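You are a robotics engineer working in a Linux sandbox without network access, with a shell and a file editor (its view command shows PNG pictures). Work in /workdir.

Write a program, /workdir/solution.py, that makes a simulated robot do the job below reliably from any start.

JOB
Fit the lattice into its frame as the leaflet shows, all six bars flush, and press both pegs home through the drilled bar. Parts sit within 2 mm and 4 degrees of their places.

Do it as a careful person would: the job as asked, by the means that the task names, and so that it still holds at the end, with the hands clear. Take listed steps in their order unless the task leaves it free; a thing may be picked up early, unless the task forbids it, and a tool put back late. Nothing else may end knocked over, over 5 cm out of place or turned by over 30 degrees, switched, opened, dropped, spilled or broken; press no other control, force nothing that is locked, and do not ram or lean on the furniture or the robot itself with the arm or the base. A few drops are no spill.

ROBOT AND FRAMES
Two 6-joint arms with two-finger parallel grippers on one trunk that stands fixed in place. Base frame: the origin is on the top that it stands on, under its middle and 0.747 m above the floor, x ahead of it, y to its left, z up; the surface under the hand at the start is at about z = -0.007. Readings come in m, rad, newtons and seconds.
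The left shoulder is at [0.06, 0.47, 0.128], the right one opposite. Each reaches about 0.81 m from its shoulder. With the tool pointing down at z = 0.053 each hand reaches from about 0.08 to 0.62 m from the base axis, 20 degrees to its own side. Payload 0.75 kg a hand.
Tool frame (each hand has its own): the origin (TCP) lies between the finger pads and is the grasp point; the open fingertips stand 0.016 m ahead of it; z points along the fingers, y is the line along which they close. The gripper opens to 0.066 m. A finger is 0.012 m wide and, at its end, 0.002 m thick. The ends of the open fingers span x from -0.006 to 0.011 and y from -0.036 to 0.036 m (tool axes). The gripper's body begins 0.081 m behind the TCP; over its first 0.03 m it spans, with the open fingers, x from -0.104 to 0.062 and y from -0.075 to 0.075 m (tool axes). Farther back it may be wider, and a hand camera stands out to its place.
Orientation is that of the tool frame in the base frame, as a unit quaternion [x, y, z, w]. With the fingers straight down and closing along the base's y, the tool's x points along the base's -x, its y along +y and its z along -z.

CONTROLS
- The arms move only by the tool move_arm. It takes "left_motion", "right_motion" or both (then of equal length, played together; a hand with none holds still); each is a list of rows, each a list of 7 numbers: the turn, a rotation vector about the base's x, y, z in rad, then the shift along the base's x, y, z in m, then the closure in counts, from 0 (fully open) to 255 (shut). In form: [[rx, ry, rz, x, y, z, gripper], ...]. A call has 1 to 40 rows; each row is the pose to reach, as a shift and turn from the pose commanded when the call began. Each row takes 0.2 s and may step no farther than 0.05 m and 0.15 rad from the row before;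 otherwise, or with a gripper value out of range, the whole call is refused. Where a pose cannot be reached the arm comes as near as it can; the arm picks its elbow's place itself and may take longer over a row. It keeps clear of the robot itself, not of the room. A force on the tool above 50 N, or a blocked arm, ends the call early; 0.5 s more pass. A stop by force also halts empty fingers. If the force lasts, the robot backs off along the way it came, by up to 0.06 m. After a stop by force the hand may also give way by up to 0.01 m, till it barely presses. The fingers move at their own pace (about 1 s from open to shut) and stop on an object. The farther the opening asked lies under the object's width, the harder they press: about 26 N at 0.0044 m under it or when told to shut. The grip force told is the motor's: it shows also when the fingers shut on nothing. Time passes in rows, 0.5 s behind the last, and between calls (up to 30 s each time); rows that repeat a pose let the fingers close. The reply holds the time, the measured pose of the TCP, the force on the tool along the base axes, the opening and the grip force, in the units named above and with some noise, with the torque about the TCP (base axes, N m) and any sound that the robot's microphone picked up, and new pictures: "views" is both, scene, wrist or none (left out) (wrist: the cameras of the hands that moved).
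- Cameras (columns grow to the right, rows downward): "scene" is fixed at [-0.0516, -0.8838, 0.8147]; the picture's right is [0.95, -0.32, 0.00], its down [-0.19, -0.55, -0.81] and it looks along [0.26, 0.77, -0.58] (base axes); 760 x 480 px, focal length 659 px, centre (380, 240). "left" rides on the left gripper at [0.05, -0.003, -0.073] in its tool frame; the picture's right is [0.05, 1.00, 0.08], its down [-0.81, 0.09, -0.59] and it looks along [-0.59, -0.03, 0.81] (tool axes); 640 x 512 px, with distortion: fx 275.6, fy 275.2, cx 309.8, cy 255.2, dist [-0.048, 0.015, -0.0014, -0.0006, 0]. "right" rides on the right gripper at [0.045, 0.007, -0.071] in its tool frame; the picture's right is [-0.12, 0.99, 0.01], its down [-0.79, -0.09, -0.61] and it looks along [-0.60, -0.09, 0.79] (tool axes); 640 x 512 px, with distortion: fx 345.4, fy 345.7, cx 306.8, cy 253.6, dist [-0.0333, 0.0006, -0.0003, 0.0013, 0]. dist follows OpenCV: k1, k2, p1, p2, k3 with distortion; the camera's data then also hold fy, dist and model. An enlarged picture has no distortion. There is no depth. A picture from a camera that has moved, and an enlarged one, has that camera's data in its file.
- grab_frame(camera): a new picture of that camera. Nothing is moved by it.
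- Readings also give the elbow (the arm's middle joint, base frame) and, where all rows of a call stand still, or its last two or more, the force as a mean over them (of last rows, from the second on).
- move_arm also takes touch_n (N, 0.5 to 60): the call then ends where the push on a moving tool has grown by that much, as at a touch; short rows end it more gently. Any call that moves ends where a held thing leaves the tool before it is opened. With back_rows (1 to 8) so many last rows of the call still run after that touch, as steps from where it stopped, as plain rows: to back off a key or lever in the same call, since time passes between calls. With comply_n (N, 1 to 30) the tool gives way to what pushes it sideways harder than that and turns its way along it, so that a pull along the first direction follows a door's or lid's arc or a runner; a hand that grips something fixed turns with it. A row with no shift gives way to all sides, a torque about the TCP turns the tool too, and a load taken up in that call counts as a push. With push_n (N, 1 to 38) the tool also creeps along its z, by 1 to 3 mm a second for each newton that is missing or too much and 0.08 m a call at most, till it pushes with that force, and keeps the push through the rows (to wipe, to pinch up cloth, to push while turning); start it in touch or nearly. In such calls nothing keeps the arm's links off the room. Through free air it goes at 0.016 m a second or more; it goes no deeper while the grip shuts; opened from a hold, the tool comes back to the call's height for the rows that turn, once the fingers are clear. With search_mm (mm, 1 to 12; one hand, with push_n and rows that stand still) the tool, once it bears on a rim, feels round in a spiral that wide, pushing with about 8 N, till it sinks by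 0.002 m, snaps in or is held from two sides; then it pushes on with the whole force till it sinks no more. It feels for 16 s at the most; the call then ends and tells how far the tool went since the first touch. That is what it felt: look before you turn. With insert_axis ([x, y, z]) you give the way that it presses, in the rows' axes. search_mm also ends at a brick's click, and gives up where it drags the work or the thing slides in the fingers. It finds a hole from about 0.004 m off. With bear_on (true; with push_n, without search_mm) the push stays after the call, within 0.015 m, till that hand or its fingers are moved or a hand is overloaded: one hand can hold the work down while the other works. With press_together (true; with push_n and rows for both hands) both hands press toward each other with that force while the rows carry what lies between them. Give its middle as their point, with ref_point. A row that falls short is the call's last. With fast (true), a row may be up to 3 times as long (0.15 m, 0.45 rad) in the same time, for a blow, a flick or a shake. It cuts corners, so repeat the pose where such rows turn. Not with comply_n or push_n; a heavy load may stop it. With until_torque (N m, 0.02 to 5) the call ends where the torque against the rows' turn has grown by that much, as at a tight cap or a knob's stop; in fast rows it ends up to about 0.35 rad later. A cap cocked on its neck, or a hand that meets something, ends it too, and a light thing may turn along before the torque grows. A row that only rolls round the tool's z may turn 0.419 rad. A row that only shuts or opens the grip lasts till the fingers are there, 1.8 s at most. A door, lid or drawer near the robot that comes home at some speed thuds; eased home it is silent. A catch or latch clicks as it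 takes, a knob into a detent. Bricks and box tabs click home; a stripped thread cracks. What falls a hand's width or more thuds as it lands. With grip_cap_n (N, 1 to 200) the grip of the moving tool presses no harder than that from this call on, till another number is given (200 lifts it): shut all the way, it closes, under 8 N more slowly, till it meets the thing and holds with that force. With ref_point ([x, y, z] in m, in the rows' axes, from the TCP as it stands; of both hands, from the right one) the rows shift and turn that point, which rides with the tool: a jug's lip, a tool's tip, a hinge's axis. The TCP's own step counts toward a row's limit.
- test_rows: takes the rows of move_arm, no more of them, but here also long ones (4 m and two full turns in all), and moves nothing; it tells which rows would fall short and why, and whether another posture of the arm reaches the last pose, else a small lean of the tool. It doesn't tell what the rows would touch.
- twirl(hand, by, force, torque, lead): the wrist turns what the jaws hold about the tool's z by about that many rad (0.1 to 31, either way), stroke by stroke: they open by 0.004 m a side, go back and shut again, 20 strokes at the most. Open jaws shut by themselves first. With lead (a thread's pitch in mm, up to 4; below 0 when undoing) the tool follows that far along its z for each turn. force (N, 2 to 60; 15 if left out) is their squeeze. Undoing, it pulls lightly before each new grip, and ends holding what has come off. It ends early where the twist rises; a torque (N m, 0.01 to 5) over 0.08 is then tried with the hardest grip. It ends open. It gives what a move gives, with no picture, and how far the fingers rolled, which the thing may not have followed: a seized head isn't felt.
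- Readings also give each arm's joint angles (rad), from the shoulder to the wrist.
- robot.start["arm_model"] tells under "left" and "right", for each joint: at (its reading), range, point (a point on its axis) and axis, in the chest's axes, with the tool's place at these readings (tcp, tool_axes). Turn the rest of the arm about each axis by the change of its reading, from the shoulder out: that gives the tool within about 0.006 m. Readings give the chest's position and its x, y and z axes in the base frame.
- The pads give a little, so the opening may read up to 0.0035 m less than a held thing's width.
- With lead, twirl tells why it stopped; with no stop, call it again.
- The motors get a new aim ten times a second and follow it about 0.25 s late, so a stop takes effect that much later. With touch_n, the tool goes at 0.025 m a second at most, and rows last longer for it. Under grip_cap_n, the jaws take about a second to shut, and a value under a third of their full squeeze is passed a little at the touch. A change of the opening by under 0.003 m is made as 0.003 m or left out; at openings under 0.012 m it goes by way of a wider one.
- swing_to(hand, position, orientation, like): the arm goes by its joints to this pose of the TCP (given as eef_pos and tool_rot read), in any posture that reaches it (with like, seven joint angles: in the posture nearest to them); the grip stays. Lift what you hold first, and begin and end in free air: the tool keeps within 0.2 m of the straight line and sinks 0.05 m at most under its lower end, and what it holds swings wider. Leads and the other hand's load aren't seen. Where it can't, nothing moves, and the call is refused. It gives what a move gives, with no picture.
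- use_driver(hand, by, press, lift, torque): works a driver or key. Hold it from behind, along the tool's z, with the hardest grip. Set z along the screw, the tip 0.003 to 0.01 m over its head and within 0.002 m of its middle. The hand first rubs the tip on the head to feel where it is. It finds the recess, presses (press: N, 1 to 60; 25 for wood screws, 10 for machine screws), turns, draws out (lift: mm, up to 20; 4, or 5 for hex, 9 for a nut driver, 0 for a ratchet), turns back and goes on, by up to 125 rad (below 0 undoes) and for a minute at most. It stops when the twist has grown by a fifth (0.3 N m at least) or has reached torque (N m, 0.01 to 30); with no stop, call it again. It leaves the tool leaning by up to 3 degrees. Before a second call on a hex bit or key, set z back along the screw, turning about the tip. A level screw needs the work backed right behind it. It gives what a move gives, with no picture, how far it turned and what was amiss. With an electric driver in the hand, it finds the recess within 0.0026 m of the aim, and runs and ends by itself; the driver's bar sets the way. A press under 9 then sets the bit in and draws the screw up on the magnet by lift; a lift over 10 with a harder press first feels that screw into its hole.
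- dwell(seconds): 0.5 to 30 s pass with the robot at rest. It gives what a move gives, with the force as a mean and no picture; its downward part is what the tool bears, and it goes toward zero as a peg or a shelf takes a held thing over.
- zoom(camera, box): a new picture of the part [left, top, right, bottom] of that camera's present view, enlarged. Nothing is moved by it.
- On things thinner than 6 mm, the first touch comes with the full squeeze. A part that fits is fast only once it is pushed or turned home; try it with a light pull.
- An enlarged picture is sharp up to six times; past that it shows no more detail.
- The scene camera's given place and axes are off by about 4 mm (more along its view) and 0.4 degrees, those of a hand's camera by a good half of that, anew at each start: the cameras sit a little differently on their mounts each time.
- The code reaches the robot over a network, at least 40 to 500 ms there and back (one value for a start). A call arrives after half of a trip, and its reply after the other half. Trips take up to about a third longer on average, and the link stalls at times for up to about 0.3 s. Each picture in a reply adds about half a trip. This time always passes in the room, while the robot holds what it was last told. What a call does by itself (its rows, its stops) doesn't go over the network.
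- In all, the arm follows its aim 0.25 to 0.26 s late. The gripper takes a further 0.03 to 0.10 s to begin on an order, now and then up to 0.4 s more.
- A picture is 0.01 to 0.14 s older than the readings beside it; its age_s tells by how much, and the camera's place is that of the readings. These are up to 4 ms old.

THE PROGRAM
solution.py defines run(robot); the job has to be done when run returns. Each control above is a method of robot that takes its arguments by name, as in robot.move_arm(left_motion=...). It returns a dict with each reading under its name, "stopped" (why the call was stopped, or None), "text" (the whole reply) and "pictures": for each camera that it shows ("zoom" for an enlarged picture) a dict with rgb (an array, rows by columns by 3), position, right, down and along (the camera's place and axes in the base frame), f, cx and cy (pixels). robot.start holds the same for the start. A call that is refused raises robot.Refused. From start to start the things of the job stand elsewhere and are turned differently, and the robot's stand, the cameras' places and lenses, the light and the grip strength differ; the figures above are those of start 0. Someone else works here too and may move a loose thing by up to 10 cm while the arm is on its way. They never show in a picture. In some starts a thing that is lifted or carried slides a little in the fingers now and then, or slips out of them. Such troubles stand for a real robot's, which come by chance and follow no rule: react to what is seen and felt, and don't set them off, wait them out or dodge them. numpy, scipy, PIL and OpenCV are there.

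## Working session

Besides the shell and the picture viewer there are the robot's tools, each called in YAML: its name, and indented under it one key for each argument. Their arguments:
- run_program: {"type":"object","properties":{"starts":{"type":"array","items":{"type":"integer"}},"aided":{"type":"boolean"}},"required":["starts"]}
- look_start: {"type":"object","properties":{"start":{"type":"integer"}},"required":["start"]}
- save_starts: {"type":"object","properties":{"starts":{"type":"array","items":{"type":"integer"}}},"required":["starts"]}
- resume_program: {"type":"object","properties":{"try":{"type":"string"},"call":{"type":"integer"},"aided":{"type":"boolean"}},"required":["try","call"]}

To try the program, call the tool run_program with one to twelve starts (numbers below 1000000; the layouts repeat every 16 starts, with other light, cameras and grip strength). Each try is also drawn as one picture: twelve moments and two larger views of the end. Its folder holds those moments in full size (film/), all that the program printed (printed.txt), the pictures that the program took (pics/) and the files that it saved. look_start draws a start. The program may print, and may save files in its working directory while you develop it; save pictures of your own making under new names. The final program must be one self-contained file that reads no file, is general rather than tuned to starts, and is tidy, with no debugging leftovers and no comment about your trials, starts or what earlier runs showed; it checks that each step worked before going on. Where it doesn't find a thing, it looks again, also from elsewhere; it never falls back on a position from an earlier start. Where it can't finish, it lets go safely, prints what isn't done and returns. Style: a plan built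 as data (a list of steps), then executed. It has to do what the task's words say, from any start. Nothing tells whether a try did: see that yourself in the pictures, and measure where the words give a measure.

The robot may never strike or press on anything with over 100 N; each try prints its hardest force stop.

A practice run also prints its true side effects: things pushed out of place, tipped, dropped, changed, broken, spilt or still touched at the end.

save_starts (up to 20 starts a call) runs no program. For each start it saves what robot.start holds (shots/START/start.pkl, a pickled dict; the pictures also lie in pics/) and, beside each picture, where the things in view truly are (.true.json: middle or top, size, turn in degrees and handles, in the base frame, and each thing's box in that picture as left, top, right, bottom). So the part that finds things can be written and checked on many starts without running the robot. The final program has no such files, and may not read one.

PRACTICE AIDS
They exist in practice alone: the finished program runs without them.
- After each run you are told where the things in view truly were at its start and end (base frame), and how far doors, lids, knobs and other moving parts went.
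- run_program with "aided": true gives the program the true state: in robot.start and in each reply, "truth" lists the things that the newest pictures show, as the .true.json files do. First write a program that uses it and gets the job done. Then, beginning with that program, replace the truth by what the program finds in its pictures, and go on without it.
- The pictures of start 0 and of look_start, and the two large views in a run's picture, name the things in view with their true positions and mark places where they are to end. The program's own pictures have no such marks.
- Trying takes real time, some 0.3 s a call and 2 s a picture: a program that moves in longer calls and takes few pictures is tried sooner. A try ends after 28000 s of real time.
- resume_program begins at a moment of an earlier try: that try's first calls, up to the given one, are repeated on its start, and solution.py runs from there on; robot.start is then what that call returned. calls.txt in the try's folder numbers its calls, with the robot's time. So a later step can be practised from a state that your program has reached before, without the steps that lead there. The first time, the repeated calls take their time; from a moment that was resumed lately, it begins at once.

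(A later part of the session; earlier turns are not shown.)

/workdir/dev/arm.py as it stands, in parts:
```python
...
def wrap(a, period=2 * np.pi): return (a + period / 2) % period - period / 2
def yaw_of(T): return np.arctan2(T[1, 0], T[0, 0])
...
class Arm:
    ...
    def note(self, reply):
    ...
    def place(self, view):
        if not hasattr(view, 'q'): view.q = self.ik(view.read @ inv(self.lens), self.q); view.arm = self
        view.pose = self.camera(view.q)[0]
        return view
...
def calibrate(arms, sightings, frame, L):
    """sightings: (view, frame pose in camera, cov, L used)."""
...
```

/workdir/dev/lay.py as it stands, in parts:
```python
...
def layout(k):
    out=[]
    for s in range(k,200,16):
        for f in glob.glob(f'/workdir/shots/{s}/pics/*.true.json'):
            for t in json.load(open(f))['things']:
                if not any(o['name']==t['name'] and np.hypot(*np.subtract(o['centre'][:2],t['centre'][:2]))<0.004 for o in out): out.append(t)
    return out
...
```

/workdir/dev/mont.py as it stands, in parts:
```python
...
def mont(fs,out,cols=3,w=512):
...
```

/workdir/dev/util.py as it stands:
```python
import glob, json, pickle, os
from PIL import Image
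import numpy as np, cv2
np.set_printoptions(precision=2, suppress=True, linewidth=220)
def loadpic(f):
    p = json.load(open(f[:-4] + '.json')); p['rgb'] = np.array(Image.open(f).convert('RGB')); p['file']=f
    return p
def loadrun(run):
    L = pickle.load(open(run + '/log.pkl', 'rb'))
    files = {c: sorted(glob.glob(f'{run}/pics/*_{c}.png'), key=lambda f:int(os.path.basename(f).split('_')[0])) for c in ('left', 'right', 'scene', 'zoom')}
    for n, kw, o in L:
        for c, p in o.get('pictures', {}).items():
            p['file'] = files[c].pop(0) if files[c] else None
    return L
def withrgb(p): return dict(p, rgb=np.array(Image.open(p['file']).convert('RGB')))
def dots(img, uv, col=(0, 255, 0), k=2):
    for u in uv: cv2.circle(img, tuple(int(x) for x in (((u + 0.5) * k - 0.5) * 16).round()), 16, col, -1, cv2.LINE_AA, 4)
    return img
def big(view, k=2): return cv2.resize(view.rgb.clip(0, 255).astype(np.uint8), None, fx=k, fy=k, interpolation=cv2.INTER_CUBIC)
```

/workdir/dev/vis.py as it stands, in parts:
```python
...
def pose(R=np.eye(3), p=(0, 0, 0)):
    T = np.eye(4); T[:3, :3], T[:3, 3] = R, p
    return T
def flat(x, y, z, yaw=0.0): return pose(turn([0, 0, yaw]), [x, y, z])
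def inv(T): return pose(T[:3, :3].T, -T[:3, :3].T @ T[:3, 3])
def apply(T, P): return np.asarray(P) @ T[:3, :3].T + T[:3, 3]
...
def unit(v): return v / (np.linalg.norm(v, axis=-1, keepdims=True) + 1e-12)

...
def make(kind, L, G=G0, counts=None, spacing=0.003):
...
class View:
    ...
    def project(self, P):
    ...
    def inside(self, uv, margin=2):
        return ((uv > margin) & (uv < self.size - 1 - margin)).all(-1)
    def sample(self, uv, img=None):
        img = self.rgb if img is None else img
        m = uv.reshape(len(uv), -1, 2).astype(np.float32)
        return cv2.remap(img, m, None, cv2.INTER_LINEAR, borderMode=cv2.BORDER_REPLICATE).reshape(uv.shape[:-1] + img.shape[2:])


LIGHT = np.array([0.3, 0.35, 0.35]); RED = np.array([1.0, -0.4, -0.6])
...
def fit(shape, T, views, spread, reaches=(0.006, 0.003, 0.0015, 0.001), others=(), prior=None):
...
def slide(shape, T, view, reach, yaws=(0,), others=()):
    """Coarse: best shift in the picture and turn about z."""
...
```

View /workdir/v/a.png

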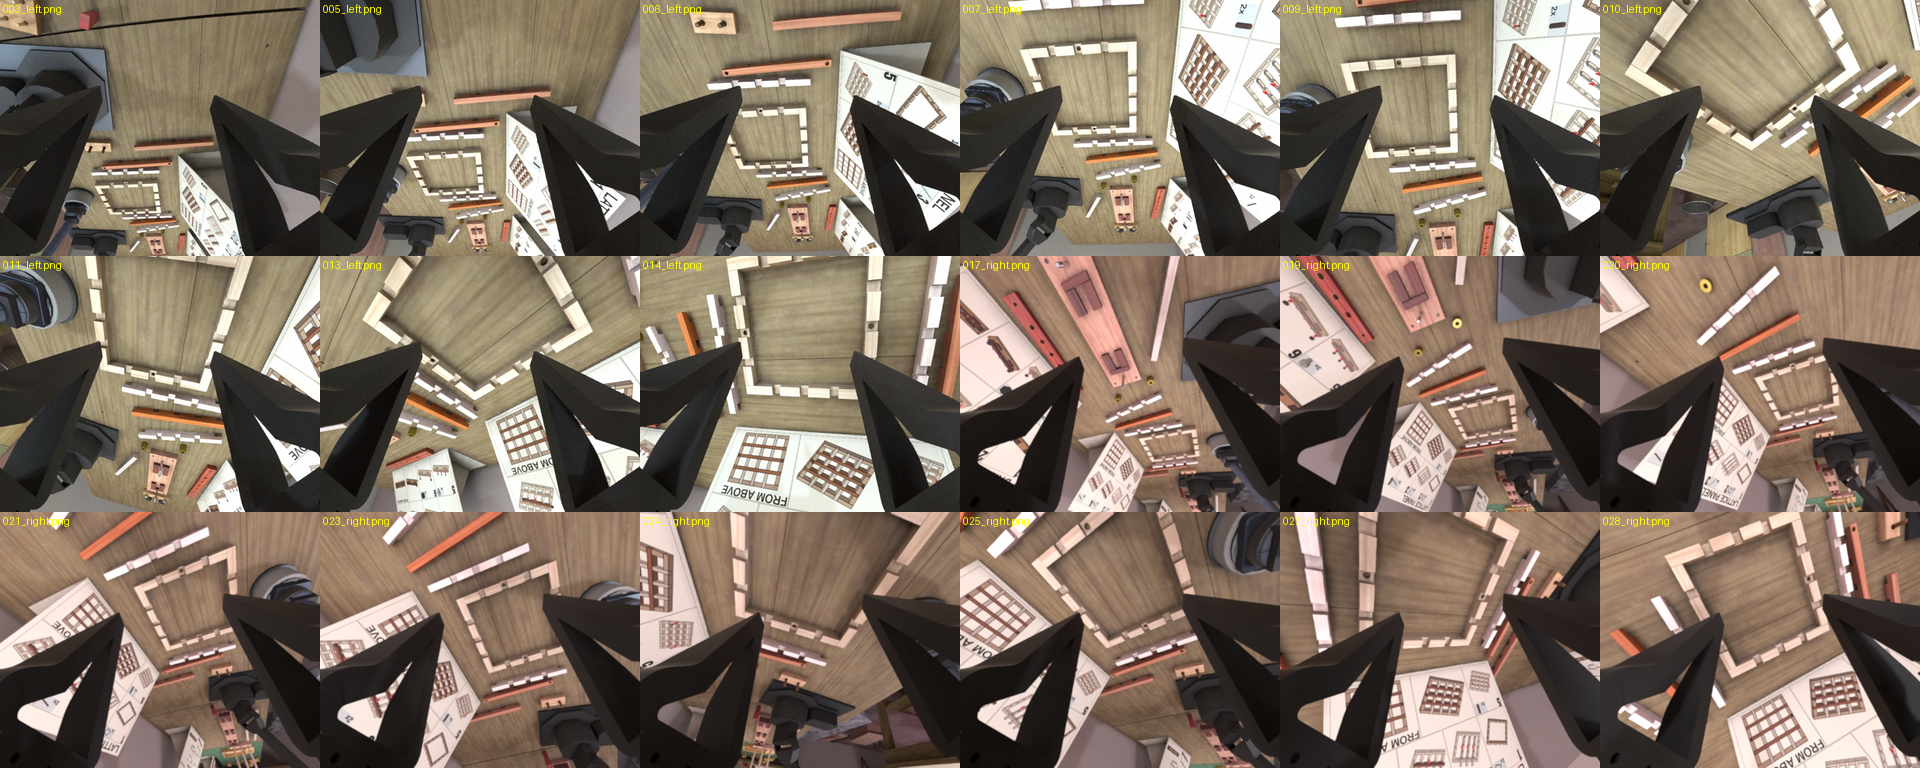

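```bash
cd /workdir && cat > dev/an10.py <<'E'
from util import *
import sys
for s in (0,1,2,3,4,5,6,8):
    L=loadrun(f'runs/009_start{s}')
    E=np.array([kw['e'] for n,kw,o in L if n=='note'])*1e3; S=np.array([kw['sag'] for n,kw,o in L if n=='note'])*1e3
    print(s,np.abs(E).max(0).round(),E.std(0).round(1),S[:9].mean(0).round(),S[9:].mean(0).round())
    for n,kw,o in L[1:]:
        t=[l for l in o.get('text','').split('\n') if l and not l.startswith(('left','right','chest','clock'))]
        if t and s==4: print(t)
    p=L[0][2]['pictures']
    from scipy.spatial.transform import Rotation as Ro
    for h in ('left','right'):
        R=Ro.from_quat(L[0][2][h+'_tool_rot']).as_matrix()
        print('   ',h,R.T@p[h]['right'],R.T@p[h]['along'],R.T@(p[h]['position']-L[0][2][h+'_eef_pos'])*1e3,p[h]['f'])
E
python3 dev/an10.py | cut -c1-250 | uniq | head -40
```

```text
0 [ 5.  4.  7. 12. 14. 15.] [2.8 1.9 2.4 5.6 7.6 7. ] [ 5. 14. 24. -9. -7.  0.] [-0. 15. 14. -4. -4. -2.]
    left [0.06 1.   0.08] [-0.59 -0.03  0.81] [ 50.34  -3.6  -74.32] 275.6
    right [-0.12  0.99  0.01] [-0.6  -0.09  0.8 ] [ 44.     6.15 -71.17] 345.4
1 [ 4.  5.  5. 20. 12. 21.] [2.1 2.3 2.  7.7 6.7 6.1] [  2.   8.  27.  -8. -11.  -2.] [ 2.  6. 24. -4. -8.  2.]
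    left [0.07 0.99 0.08] [-0.52 -0.03  0.85] [ 49.42  -2.71 -73.77] 306.5
    right [ 0.01  1.   -0.03] [-0.58  0.03  0.82] [ 49.28   3.53 -75.29] 279.4
2 [ 4.  5.  5. 11. 13. 16.] [1.6 2.1 1.8 5.1 5.  5.7] [ 5. 19. 17. -7. -2.  3.] [ 2.  9. 17. -5. -3.  2.]
    left [ 0.06  1.   -0.07] [-0.5   0.09  0.86] [ 47.47   1.09 -70.15] 289.6
    right [-0.02  0.99  0.1 ] [-0.62 -0.09  0.78] [ 46.83   5.85 -73.49] 275.7
3 [ 4.  5.  5. 13. 12. 15.] [1.9 2.1 2.4 6.7 7.2 5.9] [ 3.  8. 26. -8. -9.  1.] [  5.  10.  26. -10. -10.   3.]
    left [0.1  0.99 0.01] [-0.57  0.05  0.82] [ 48.34   0.79 -73.63] 304.8
    right [-0.03  1.   -0.04] [-0.55  0.02  0.84] [ 51.26   1.46 -70.11] 290.3
4 [ 5.  6.  5.  8. 10. 21.] [2.3 2.1 2.3 4.5 5.6 8.3] [  4.  12.  24.  -7. -13.   2.] [  3.   9.  27.  -5. -10.   3.]
    left [0.07 1.   0.03] [-0.64  0.03  0.77] [ 57.26  -2.21 -75.95] 346.8
    right [-0.17  0.99 -0.02] [-0.62 -0.1   0.78] [ 47.64  -0.71 -73.74] 305.8
5 [  57.   76.   45.  257.  337. 1050.] [ 13.5  19.4  11.5  61.2 104.5 279.7] [  -33.    57.   -96. -1079.  1594. -1349.] [ 1. 13. 17. -4. -2. -4.]
    left [0.17 0.99 0.01] [-0.55  0.09  0.83] [ 51.46  -3.1  -71.85] 288.0
    right [-0.04  1.   -0.02] [-0.61 -0.01  0.79] [ 49.72   8.23 -72.88] 342.5
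6 [ 16.  57.  16. 261.  76.  24.] [ 4.6 13.2  4.5 60.2 20.3  9.7] [  8.  10.  26. -10. -14.   6.] [   8.   16.   25. 2787.   -5. 2798.]
    left [0.13 0.99 0.03] [-0.62  0.06  0.78] [ 46.34  -3.77 -71.31] 275.9
    right [0.   1.   0.03] [-0.53 -0.03  0.85] [ 47.64   1.93 -70.27] 320.1
8 [ 31.  44.  99. 409. 292.  13.] [ 7.3 10.3 22.6 94.  66.7  5.3] [    2.     6.    29.  -703.    -6. -2796.] [  7.  10.  24. -10. -11.   5.]
    left [0.14 0.99 0.01] [-0.55  0.07  0.83] [ 48.7   -8.33 -70.42] 265.1
    right [-0.08  0.99  0.07] [-0.6  -0.1   0.79] [ 49.18  -0.7  -69.41] 320.5
```

```bash
cd /workdir && cat > dev/an10.py <<'E'
from util import *
import sys
for s,h in ((5,'left'),(6,'right'),(8,'left')):
    L=loadrun(f'runs/009_start{s}')
    k=0
    for n,kw,o in L:
        if n=='start' or h+'_motion' in kw:
            t=[l for l in o.get('text','').split('\n') if l and not l.startswith(('left','right','chest','clock'))]
            print(s,len(kw.get(h+'_motion',[])),o[h+'_eef_pos'],o[h+'_joint angles'],t); k+=1
            if k>4: break
E
python3 dev/an10.py | cut -c1-300
```

```text
5 0 [0.2986, 0.1894, 0.2475] [0.867, 0.047, 0.0, 1.45, -0.002, 1.667, 0.864] []
5 8 [0.2478, 0.4199, 0.2806] [0.272, -0.539, 0.0, 1.894, -0.01, 1.766, -0.527] []
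5 9 [0.2671, 0.6238, 0.2959] [-0.644, -0.309, 0.0, 1.665, 0.009, 1.787, -2.22] []
5 7 [0.2671, 0.4675, 0.3047] [0.024, -0.473, 0.0, 1.766, -0.012, 1.838, -1.552] []
5 7 [0.2754, 0.3179, 0.2955] [0.62, -0.283, 0.0, 1.644, -0.007, 1.798, -0.956] []
6 0 [0.394, -0.4693, 0.2015] [0.003, -0.065, 0.0, 1.737, -0.002, 1.494, -0.005] []
6 8 [0.2466, -0.4203, 0.2805] [0.269, -0.534, 0.0, 1.892, -0.009, 1.778, -0.529] []
6 9 [0.2701, -0.6236, 0.2923] [-0.625, -0.304, 0.0, 1.672, -0.009, 1.778, -2.203] []
6 7 [0.2653, -0.4671, 0.3043] [0.014, -0.478, 0.0, 1.772, -0.002, 1.84, -1.56] []
6 7 [0.2738, -0.317, 0.2977] [0.623, -0.286, 0.0, 1.639, -0.005, 1.801, -0.944] []
8 0 [0.3483, 0.0543, 0.2098] [0.965, 0.6, 0.0, 0.744, 0.0, 1.824, 0.956] []
8 13 [0.247, 0.4205, 0.2849] [0.264, -0.536, 0.0, 1.876, -0.005, 1.784, -0.532] []
8 9 [0.2725, 0.625, 0.2959] [-0.63, -0.297, 0.0, 1.655, -0.002, 1.78, -2.201] []
8 7 [0.2657, 0.4714, 0.3022] [-0.002, -0.478, 0.0, 1.778, -0.005, 1.831, -1.573] []
8 7 [0.2707, 0.3164, 0.2959] [0.632, -0.298, 0.0, 1.656, -0.003, 1.791, -0.939] []
```

```bash
cd /workdir && cat > dev/find.py <<'E'

class Chart:
    """Pictures laid onto a level plane, as seen from straight above."""
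    CELL = 0.002
    def __init__(self, views, z, low, high):
        self.z, self.low = z, np.array(low)
        x, y = [np.arange(a, b, self.CELL) for a, b in zip(low, high)]
        grid = np.stack(np.broadcast_arrays(x[None], y[:, None], z), -1)
        weight = np.full(grid.shape[:2], 0.02, np.float32)
        self.flux = {False: np.zeros_like(weight), True: np.zeros_like(weight)}
        self.rgb = np.zeros(grid.shape, np.float32)
        for view in views:
            uv = view.project(grid)
            steep = unit(view.pose[:3, 3] - grid)[..., 2]
            seen = view.inside(uv) & (view.sample(uv, view.black) < 0.1)
            w = (cv2.erode(seen.astype(np.uint8), np.ones((5, 5))) * steep ** 8).astype(np.float32)
            rgb = view.sample(uv)
            log = cv2.GaussianBlur(np.log(rgb + 12), (0, 0), 0.9)
            for brown, tint in ((False, LIGHT), (True, RED)):
                gy, gx = np.gradient(log @ tint.astype(np.float32))
                size = np.hypot(gx, gy) + 0.04
                self.flux[brown] -= w * (np.gradient(gx / size, axis=1) + np.gradient(gy / size, axis=0))
            self.rgb += rgb * w[..., None]
            weight += w
        self.flux = {k: f / weight for k, f in self.flux.items()}
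        self.rgb /= weight[..., None]
    def matches(self, shape, yaws, count, apart=0.012):
        """The places where the outline of the shape's top fits best: (score, pose)."""
        r = int(np.hypot(*shape.half[:2]) / self.CELL) + 2
        tops = [b for b in shape.boxes if b[1, 2] > shape.half[2] - 1e-6]
        fine = np.zeros((8 * r + 1, 8 * r + 1), np.float32)
        for (x0, y0, _), (x1, y1, _) in np.round(np.array(tops) / self.CELL * 4 + 4 * r + 0.5).astype(int):
            fine[y0:y1, x0:x1] = 1
        outline = (np.abs(np.diff(fine, axis=0)).sum() + np.abs(np.diff(fine, axis=1)).sum()) / 4
        fine = cv2.blur(fine, (5, 5))
        best, angle = np.full_like(self.flux[False], -1), np.zeros_like(self.flux[False])
        for yaw in yaws:
            M = cv2.getRotationMatrix2D((4 * r, 4 * r), -np.degrees(yaw), 0.25) - [[0, 0, 3 * r]] * 2
            score = cv2.filter2D(self.flux[shape.brown], -1, cv2.warpAffine(fine, M, (2 * r + 1,) * 2), borderType=cv2.BORDER_CONSTANT) / outline
            angle[score > best] = yaw
            best = np.maximum(best, score)
        found = []
        rows, cols = np.indices(best.shape) * self.CELL
        for _ in range(count):
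            j = np.unravel_index(best.argmax(), best.shape)
            found.append((best[j], flat(cols[j] + self.low[0], rows[j] + self.low[1], self.z - shape.half[2], angle[j])))
            d = ((cols - cols[j]) + 1j * (rows - rows[j])) * np.exp(-1j * angle[j])
            best[(np.abs(d.real) < max(apart, shape.half[0] - shape.half[1])) & (np.abs(d.imag) < apart)] = -1
        return found

FINE = (0.006, 0.004, 0.003, 0.002, 0.001, 0.001)
def spot_frame(view):
    chart = Chart([view], 0.017, (-0.02, -0.38), (0.58, 0.42))
    found = []
    for L in (0.21, 0.222, 0.234, 0.246, 0.26):
        found += chart.matches(make('frame', L, spacing=0.05), np.radians(np.arange(-45, 45, 3)), 1)
    shape = make('frame', 0.238)
    out = []
    for score, T in sorted(found, key=lambda f: -f[0])[:2]:
        T, cov, sup, d = fit(shape, T, [view], [.02] * 3 + [.06] * 3, (0.008, 0.008) + FINE)
        out.append((sup, score, T, cov))
    return max(out, key=lambda o: o[0])
E
cat > dev/env.py <<'E'
import sys,time; sys.path.insert(0,'/workdir/dev')
exec(''.join(open('/workdir/dev/'+f).read() for f in ('vis.py','arm.py','find.py')))
from util import *; from mont import mont; from lay import layout
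class Fake: pass
def load(run):
    Lg=loadrun(run); r=Fake(); r.start=dict(Lg[0][2]); r.start['pictures']={c:withrgb(p) for c,p in r.start['pictures'].items()}
    arms=[Arm(r,'left'),Arm(r,'right')]; V=[]
    for n,kw,o in Lg[1:]:
        for a in arms:
            if a.side in o.get('pictures',{}):
                o=dict(o,pictures={a.side:withrgb(o['pictures'][a.side])}); a.note(o); V.append(a.place(a.view))
    return r,arms,V
E
cat > dev/t1.py <<'E'
from env import *
for s in (0,1,2,3,4,5,6,8):
    r,arms,V=load(f'runs/009_start{s}'); t=[t for t in layout(s) if t['name']=='lattice frame'][0]
    out=[];t0=time.time()
    for i in (2,3,4,11,12,13):
        sup,sc,T,cov=spot_frame(V[i]); out.append('%.2f/%.2f/%.0f'%(sup,sc,np.hypot(*(T[:2,3]-t['centre'][:2]))*1e3))
    print(s,*out,'%.1fs'%(time.time()-t0))
E
python3 dev/t1.py
```

```text
0 0.97/0.40/31 0.96/0.63/20 0.96/0.63/16 0.94/0.32/29 0.95/0.44/24 0.96/0.51/21 5.9s
1 0.92/0.28/46 0.93/0.46/38 0.94/0.53/37 0.95/0.35/17 0.92/0.55/17 0.93/0.59/17 5.8s
2 0.96/0.34/27 0.96/0.53/20 0.97/0.59/20 0.94/0.37/20 0.96/0.50/19 0.94/0.60/18 6.0s
3 0.92/0.40/36 0.93/0.41/31 0.94/0.46/27 0.95/0.40/14 0.95/0.51/5 0.97/0.49/2 6.1s
4 0.94/0.39/13 0.96/0.55/10 0.96/0.60/11 0.88/0.40/22 0.91/0.48/22 0.91/0.47/21 6.0s
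5 0.96/0.29/17 0.94/0.49/15 0.97/0.56/13 0.94/0.45/31 0.93/0.54/21 0.95/0.63/20 5.8s
6 0.95/0.44/22 0.96/0.38/10 0.97/0.37/3 0.29/0.18/420 0.50/0.20/7 0.49/0.21/7 5.7s
8 0.96/0.30/38 0.96/0.50/34 0.97/0.50/34 0.95/0.44/6 0.94/0.55/23 0.97/0.57/25 5.8s
```

```bash
cd /workdir && cat >> dev/env.py <<'E'
def calib(arms,V):
    sup,sc,FT,cov=max([spot_frame(V[i]) for i in (4,13)],key=lambda o:o[0]); L=0.238; S=[]
    for i in (4,3,2,5,6,7,8,14,15,16,17,13,12,11):
        v=V[i]; v.arm.place(v); F=make('frame',L)
        s=slide(F,FT,v,0.05,np.radians([-6,-3,0,3,6]))
        if s[0]<0: continue
        T,cov,sup,d=fit(F,s[1],[v],[.02]*3+[.06]*3,(0.008,0.008)+FINE)
        if sup>0.8:
            S.append((v,inv(v.pose)@T,cov,L))
            FT=flat(*FT[:3,3],yaw_of(FT))
            if len(S)>2: FT,L,errs,sd=calibrate(arms,S,FT,L)
    for v in V: v.arm.place(v)
    return FT,L,errs,sd
E
cat > dev/t2.py <<'E'
from env import *
ims=[]
for s in (0,1,2,3,4,5,6,8):
    r,arms,V=load(f'runs/009_start{s}'); t=[t for t in layout(s) if t['name']=='lattice frame'][0]
    FT,L,errs,sd=calib(arms,V)
    print(s,(FT[:3,3]-t['centre'])*1e3,'%.1f %.1f'%(np.degrees(wrap(yaw_of(FT)-np.radians(t['yaw']),np.pi/2)),(L-t['size'][0])*1e3),np.round(errs,1),arms[0].mount[:3]*1e3,arms[1].mount[:3]*1e3)
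    pickle.dump((FT,L,[(a.bias,a.mount) for a in arms]),open(f'runs/009_start{s}/cal.pkl','wb'))
    c=Chart(V[:5]+V[9:14],FT[2,3]+0.0975*L/2,(-0.1,-0.66),(0.68,0.7))
    ims.append(c.rgb.clip(0,255).astype(np.uint8).transpose(1,0,2)[::-1,::-1])
mont(ims,'v/a.png',2,800)
E
python3 dev/t2.py
```

```text
0 [-1.24 -0.69 -1.35] -0.7 0.7 [1.  1.  1.8 1.6 0.8 2.8 2.8 0.5 0.7 0.8 0.4 0.6 0.2 0.9] [ 2.21 -1.03  4.4 ] [-0.86 -0.67  0.06]
1 [-1.18 -0.13 -3.28] 0.2 1.0 [1.7 0.4 7.1 1.9 1.1 1.2 0.9 0.7 0.3 1.5 0.3 1.1 0.3 1. ] [0.13 1.84 1.06] [ 2.01  0.95 -0.67]
2 [-4.42  2.96  1.7 ] 0.1 -0.5 [0.5 0.2 1.  0.3 0.6 0.2 0.4 0.3 1.7 0.4 0.1 0.7 0.1 1.4] [0.36 1.94 1.04] [ 2.15 -0.04 -3.45]
3 [ 3.9  -3.58  0.73] -0.6 -0.4 [0.5 0.3 0.7 0.5 0.2 0.1 0.3 0.2 0.6 0.3 0.4 0.4 0.5 0.4] [ 1.19 -0.43 -0.31] [-0.6   2.    3.49]
4 [6.57 2.55 0.5 ] 0.4 -0.0 [1.1 0.3 3.5 3.2 0.6 1.6 2.1 1.4 1.  0.7 0.8 1.6 0.7 1.7] [-0.79  0.19 -0.01] [ 2.16  1.41 -0.22]
5 [ 3.72 -0.49 -1.15] 0.6 0.2 [2.1 0.8 7.1 2.1 0.5 3.3 1.7 0.8 0.3 0.3 1.9 0.6 0.7 0.4] [-1.65  2.67  1.48] [-1.16  0.44  0.46]
6 [-1.57  0.75  2.86] -0.5 -0.6 [0.6 0.2 0.5 0.8 0.5 1.7 0.2 2.2 0.5 0.2 2.2 2.5 0.5 0.9] [ 0.76  0.81 -1.01] [ 3.4  -0.94  1.01]
8 [-3.49 -4.19  4.77] -1.5 -0.5 [ 2.6  0.7  3.6  0.7  3.1  2.8 13.7  3.   1.   3.3  1.   3.2  0.3  6.8] [ 0.2  -1.25 -0.95] [ 2.58  1.09 -4.03]
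```

View /workdir/v/a.png

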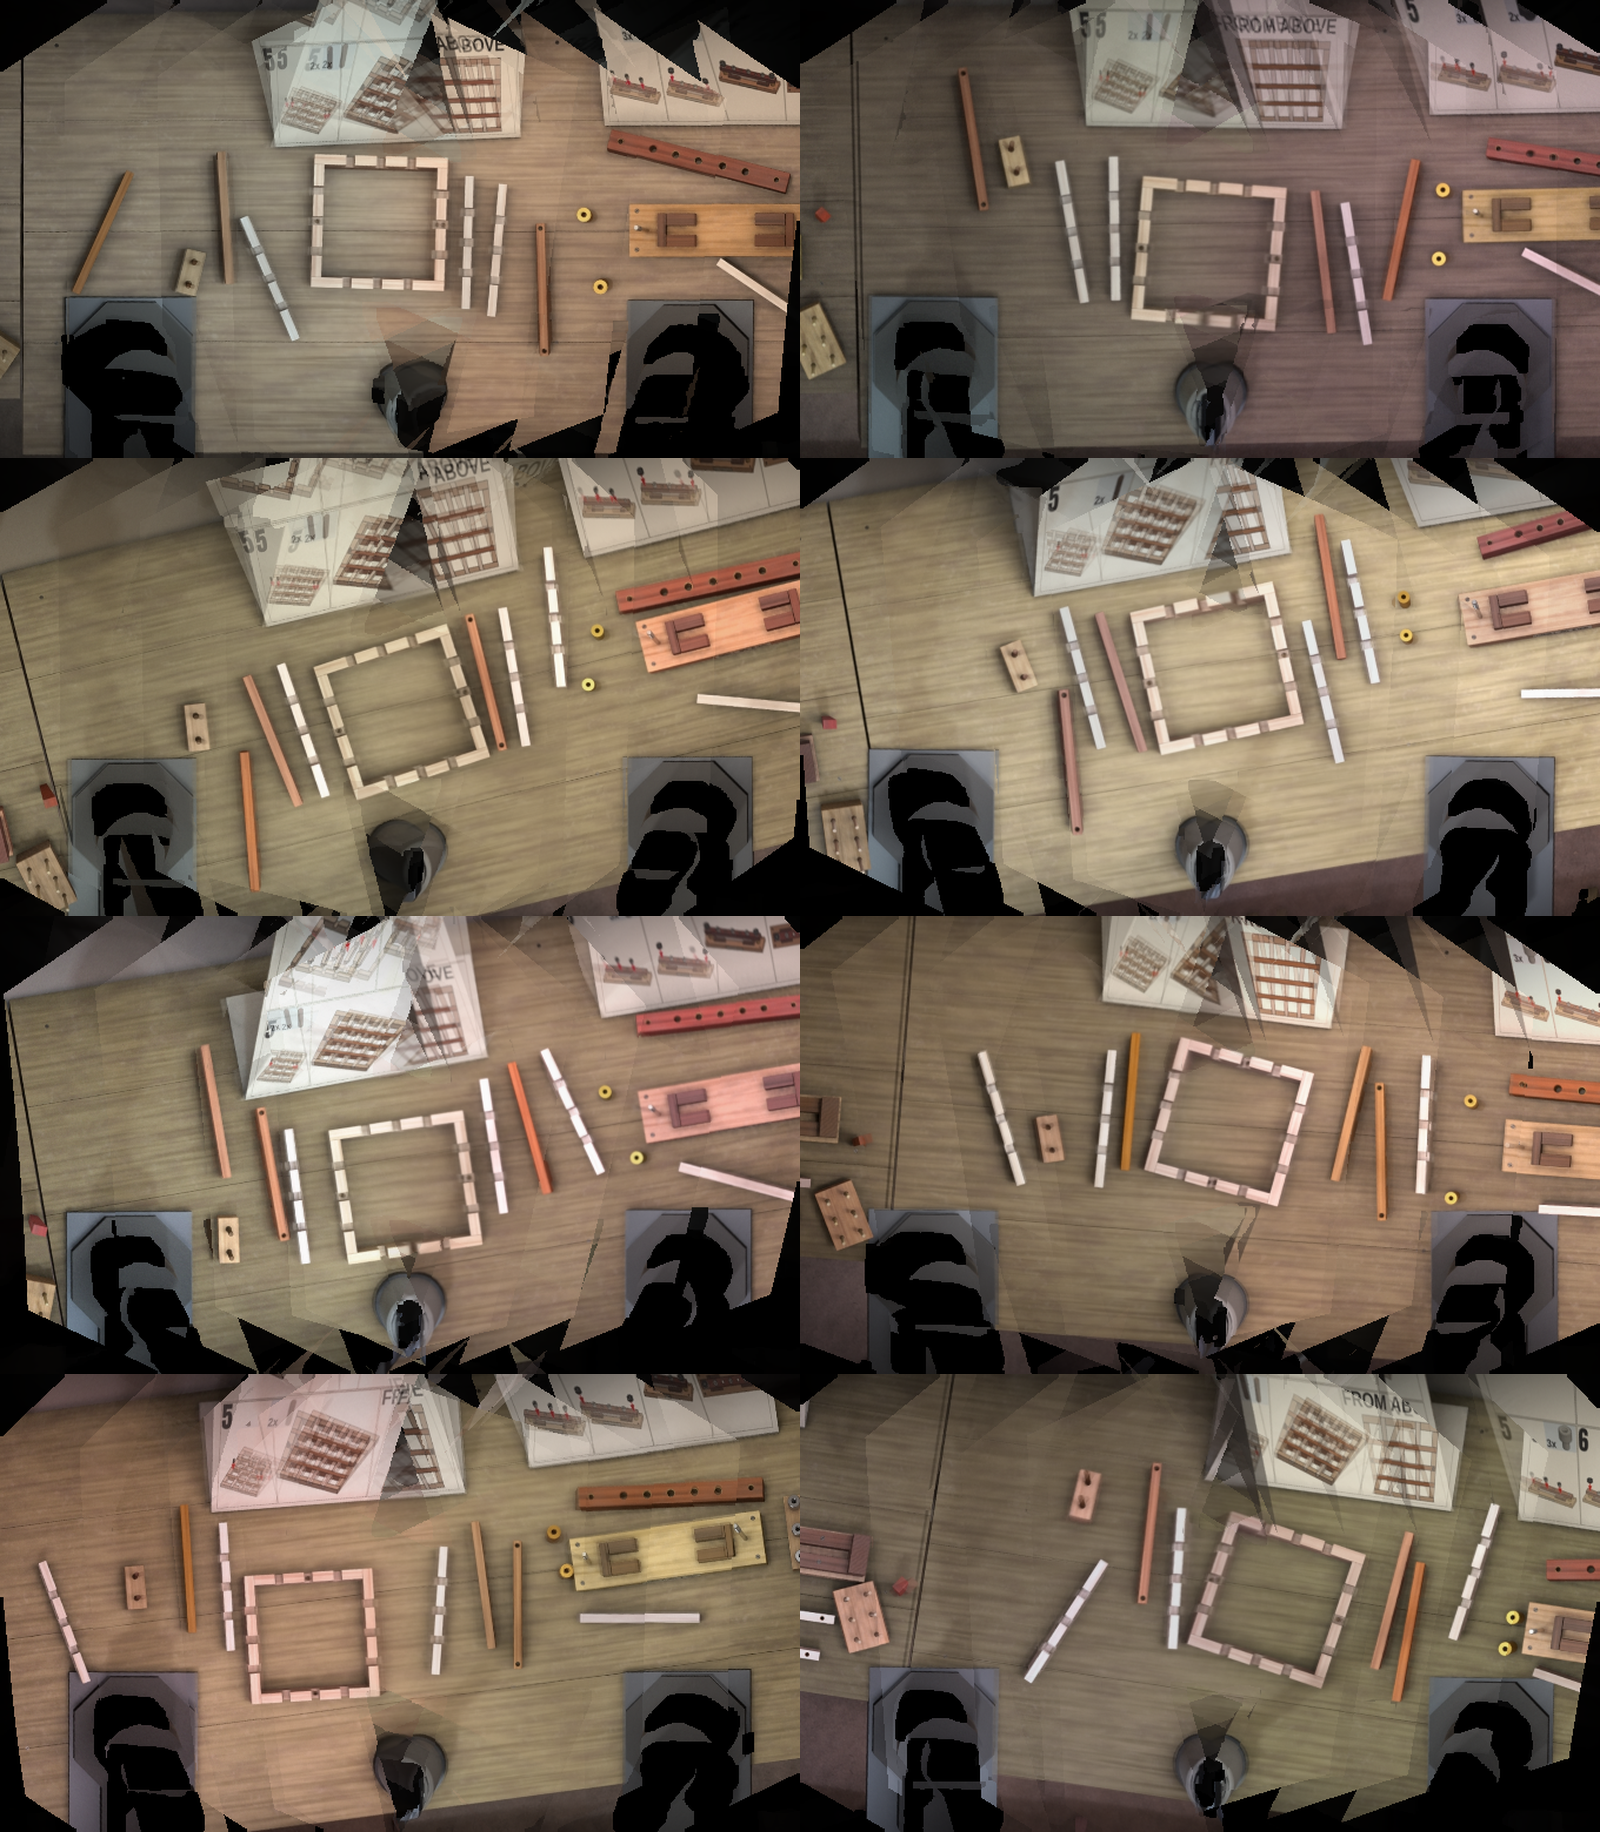

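```bash
cd /workdir && cat > dev/an9.py <<'E'
from env import *
ims=[]
for s in (0,1,2,3,7,9):
    st=pickle.load(open(f'shots/{s}/start.pkl','rb')); v=View(st['pictures']['scene'])
    im=big(v,2); im=(255*(im/255.)**0.6).astype(np.uint8)
    ring=lambda c,r:[(c[0]+r*np.cos(a),c[1]+r*np.sin(a),c[2]) for a in np.linspace(0,6.28,24)]
    P=ring((0,0,0.03),0.06)+sum([ring((-0.5*(z-0.08),0,z),0.025) for z in (0.08,0.15,0.25,0.35,0.45)],[])+ring((0.06,0.47,0.06),0.08)+ring((0.06,-0.47,0.06),0.08)
    dots(im,v.project(np.array(P)),k=2); ims.append(im)
mont(ims,'v/a.png',3,640)
E
python3 dev/an9.py
cat > dev/t3.py <<'E'
from env import *
for s in (0,1,2,3,4,5,6,8):
    r,arms,V=load(f'runs/009_start{s}'); FT,L,c=pickle.load(open(f'runs/009_start{s}/cal.pkl','rb'))
    for a,(b,m) in zip(arms,c): a.bias,a.mount=b,m
    for v in V: v.arm.place(v)
    W=V[:5]+V[9:14]; t0=time.time()
    c=Chart(W,FT[2,3]+0.0975*L/2,(-0.1,-0.66),(0.68,0.76)); lay=layout(s)
    for kind in ('pale','brown'):
        B=make(kind,L); out=[]
        for sc,T in c.matches(B,np.radians(np.arange(-90,90,2)),12):
            t=min(lay,key=lambda t:np.hypot(*(T[:2,3]-t['centre'][:2]))); e=np.hypot(*(T[:2,3]-t['centre'][:2]))
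            if np.abs(apply(inv(FT),T[:3,3])).max()<L/2: continue
            vs=sorted(W,key=lambda v:np.linalg.norm(v.pose[:3,3]-T[:3,3])+1-v.inside(v.project(apply(T,B.points))).mean())[:2]
            sups=[fit(B,T,[v],[.004,.004,.004,.01,.01,.03],FINE[1:])[2] for v in vs]
            out.append('%s %.2f/%.2f/%.2f'%(t['name'][0].upper() if e<0.02 and 'lattice bar' in t['name'] else '-',sc,*sups))
        print(s,' | '.join(out[:6]))
    print('%.1fs'%(time.time()-t0))
E
python3 dev/t3.py
```

```text
0 P 0.73/0.97/0.93 | P 0.71/0.83/0.93 | P 0.68/0.81/0.99 | - 0.41/0.64/0.67 | - 0.40/0.51/0.57 | B 0.40/0.66/0.66
0 B 0.59/0.99/0.92 | - 0.43/0.51/0.59 | - 0.39/0.57/0.58 | - 0.37/0.35/0.48 | - 0.37/0.62/0.53 | - 0.33/0.74/0.68
3.1s
1 P 0.75/1.00/0.86 | P 0.74/0.99/0.79 | P 0.73/1.00/1.00 | B 0.56/0.86/0.86 | D 0.51/0.84/0.66 | B 0.49/0.67/0.75
1 B 0.50/0.97/0.90 | D 0.45/0.97/0.83 | B 0.39/0.65/0.62 | - 0.34/0.39/0.49 | - 0.33/0.48/0.34 | - 0.31/0.53/0.48
2.5s
2 P 0.76/0.98/0.99 | P 0.74/0.99/0.96 | P 0.74/0.87/0.91 | B 0.59/0.74/0.71 | D 0.56/0.72/0.86 | - 0.46/0.48/0.47
2 D 0.43/0.91/0.94 | B 0.41/0.90/0.94 | - 0.41/0.42/0.48 | - 0.37/0.54/0.59 | - 0.35/0.39/0.41 | B 0.34/0.50/0.92
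3.0s
3 P 0.70/0.98/0.97 | P 0.69/0.85/0.96 | P 0.69/0.80/0.85 | B 0.50/0.74/0.84 | - 0.37/0.52/0.62 | - 0.36/0.50/0.48
3 B 0.45/1.00/0.93 | D 0.27/0.27/0.29 | - 0.27/0.41/0.37 | - 0.27/0.31/0.31 | - 0.26/0.31/0.25 | - 0.26/0.32/0.17
2.8s
4 P 0.74/0.95/0.85 | P 0.74/1.00/0.76 | P 0.72/0.97/0.74 | B 0.61/0.62/0.75 | D 0.58/0.78/0.78 | - 0.52/0.54/0.71
4 B 0.50/0.88/0.91 | - 0.34/0.44/0.50 | - 0.34/0.25/0.33 | B 0.33/0.81/0.94 | D 0.30/0.26/0.90 | - 0.30/0.52/0.33
3.1s
5 P 0.74/0.98/0.99 | P 0.72/1.00/0.77 | P 0.70/1.00/0.90 | B 0.58/0.73/0.77 | D 0.46/0.68/0.75 | - 0.42/0.41/0.65
5 B 0.61/0.63/0.95 | D 0.41/0.89/0.96 | B 0.33/0.38/0.97 | - 0.32/0.38/0.59 | - 0.31/0.54/0.64 | - 0.31/0.33/0.47
3.1s
6 P 0.76/0.86/0.90 | P 0.74/0.88/0.93 | P 0.74/0.86/0.81 | - 0.52/0.78/0.77 | B 0.51/0.72/0.85 | D 0.42/0.66/0.79
6 B 0.54/1.00/0.88 | D 0.45/0.58/0.71 | - 0.37/0.45/0.49 | - 0.37/0.33/0.40 | - 0.35/0.56/0.49 | B 0.35/0.97/0.58
3.0s
8 P 0.77/0.88/0.95 | P 0.76/0.89/0.83 | P 0.74/0.80/0.89 | B 0.60/0.69/0.71 | D 0.58/0.87/0.63 | B 0.56/0.71/0.79
8 B 0.59/0.62/0.98 | B 0.41/0.90/0.94 | D 0.37/0.52/0.83 | - 0.30/0.32/0.50 | - 0.29/0.32/0.44 | - 0.27/0.27/0.22
2.7s
```

View /workdir/v/a.png

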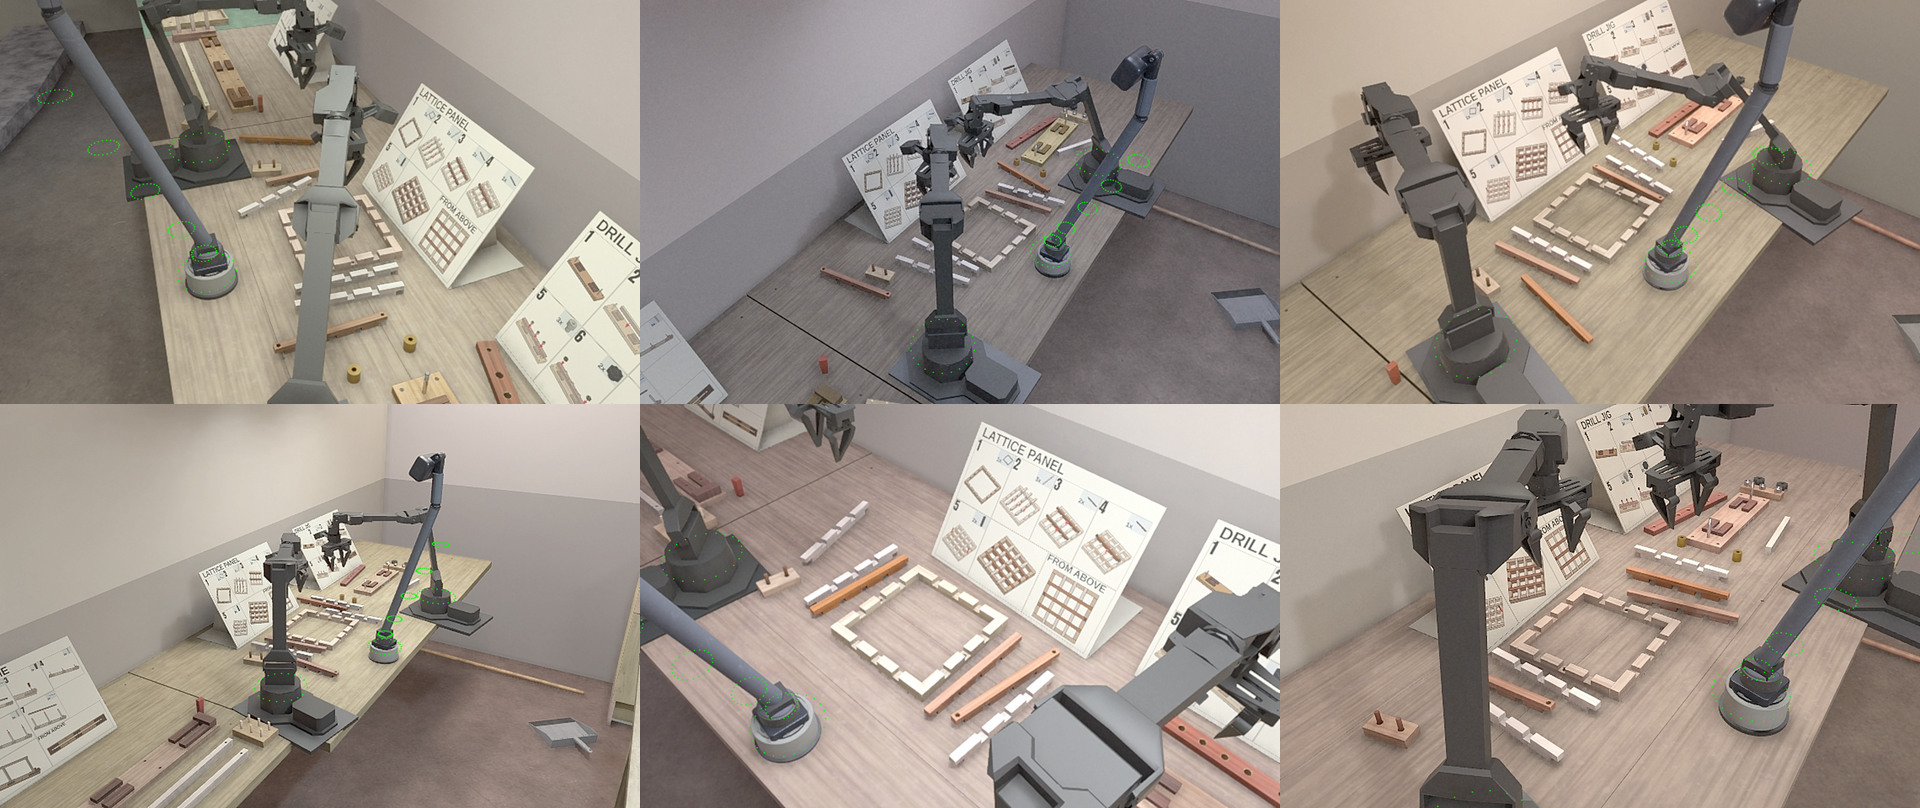

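```bash
cd /workdir && python3 - <<'E'
s=open('dev/find.py').read()
s=s.replace("((False, LIGHT), (True, RED))","((False, LIGHT), (True, WARM))").replace("+ 0.04\n","+ EPS\n")
s="WARM=LIGHT+RED; EPS=0.04\n"+s
open('dev/find.py','w').write(s)
open('dev/env.py','a').write('''
def loadcal(s,n='009'):
    r,arms,V=load(f'runs/{n}_start{s}'); FT,L,c=pickle.load(open(f'runs/{n}_start{s}/cal.pkl','rb'))
    for a,(b,m) in zip(arms,c): a.bias,a.mount=b,m
    for v in V: v.arm.place(v)
    return arms,V,FT,L
''')
E
cat > dev/t4.py <<'E'
import env
from env import *
for s in (0,1,2,3,4,5,6,8):
    arms,V,FT,L=loadcal(s); W=V[:5]+V[9:14]; lay=layout(s); B=make('brown',L); o=[]
    for k,eps in ((0,0.04),(1,0.04),(2,0.04),(1,0.02)):
        env.WARM=LIGHT+k*RED; env.EPS=eps
        c=Chart(W,FT[2,3]+0.0975*L/2,(-0.1,-0.66),(0.68,0.76)); good=[];bad=[]
        for sc,T in c.matches(B,np.radians(np.arange(-90,90,2)),22):
            t=min(lay,key=lambda t:np.hypot(*(T[:2,3]-t['centre'][:2]))); e=np.hypot(*(T[:2,3]-t['centre'][:2]))
            if np.abs(apply(inv(FT),T[:3,3])).max()<L/2 or (e<0.03 and t['name'][:4]=='pale'): continue
            (good if e<0.016 and 'lattice bar' in t['name'] else bad).append(int(sc*100))
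        o.append(f'{good} {bad[:3]}')
    print(s,' | '.join(o))
E
python3 dev/t4.py
```

```text
0 [51, 45] [51, 50, 47] | [75, 67, 65] [50, 49, 48] | [83, 75, 75] [59, 55, 54] | [84, 76, 75] [60, 55, 55]
1 [69, 64, 61] [51, 50, 47] | [78, 75, 73] [50, 49, 46] | [83, 79, 78] [50, 49, 48] | [86, 84, 81] [61, 54, 52]
2 [73, 53] [69, 58, 57] | [78, 78, 75] [59, 56, 55] | [82, 81, 80] [60, 59, 58] | [87, 85, 83] [67, 63, 62]
3 [62] [46, 45, 41] | [67, 67] [58, 45, 42] | [77, 71, 65] [47, 45, 40] | [76, 76] [66, 50, 48]
4 [74, 71, 61] [66, 49, 46] | [79, 77, 76] [63, 52, 51] | [82, 81, 78] [60, 56, 54] | [87, 85, 84] [71, 61, 57]
5 [71, 58, 47] [48, 44, 44] | [78, 76, 72] [49, 45, 43] | [82, 78, 77] [47, 45, 44] | [85, 85, 81] [58, 55, 49]
6 [62, 53] [65, 50, 47] | [74, 71, 67] [61, 52, 47] | [81, 76, 74] [56, 55, 54] | [83, 81, 76] [69, 59, 54]
8 [74, 71, 69] [41, 41, 41] | [81, 79, 77] [43, 43, 42] | [85, 81, 80] [45, 44, 43] | [88, 87, 85] [49, 48, 47]
```

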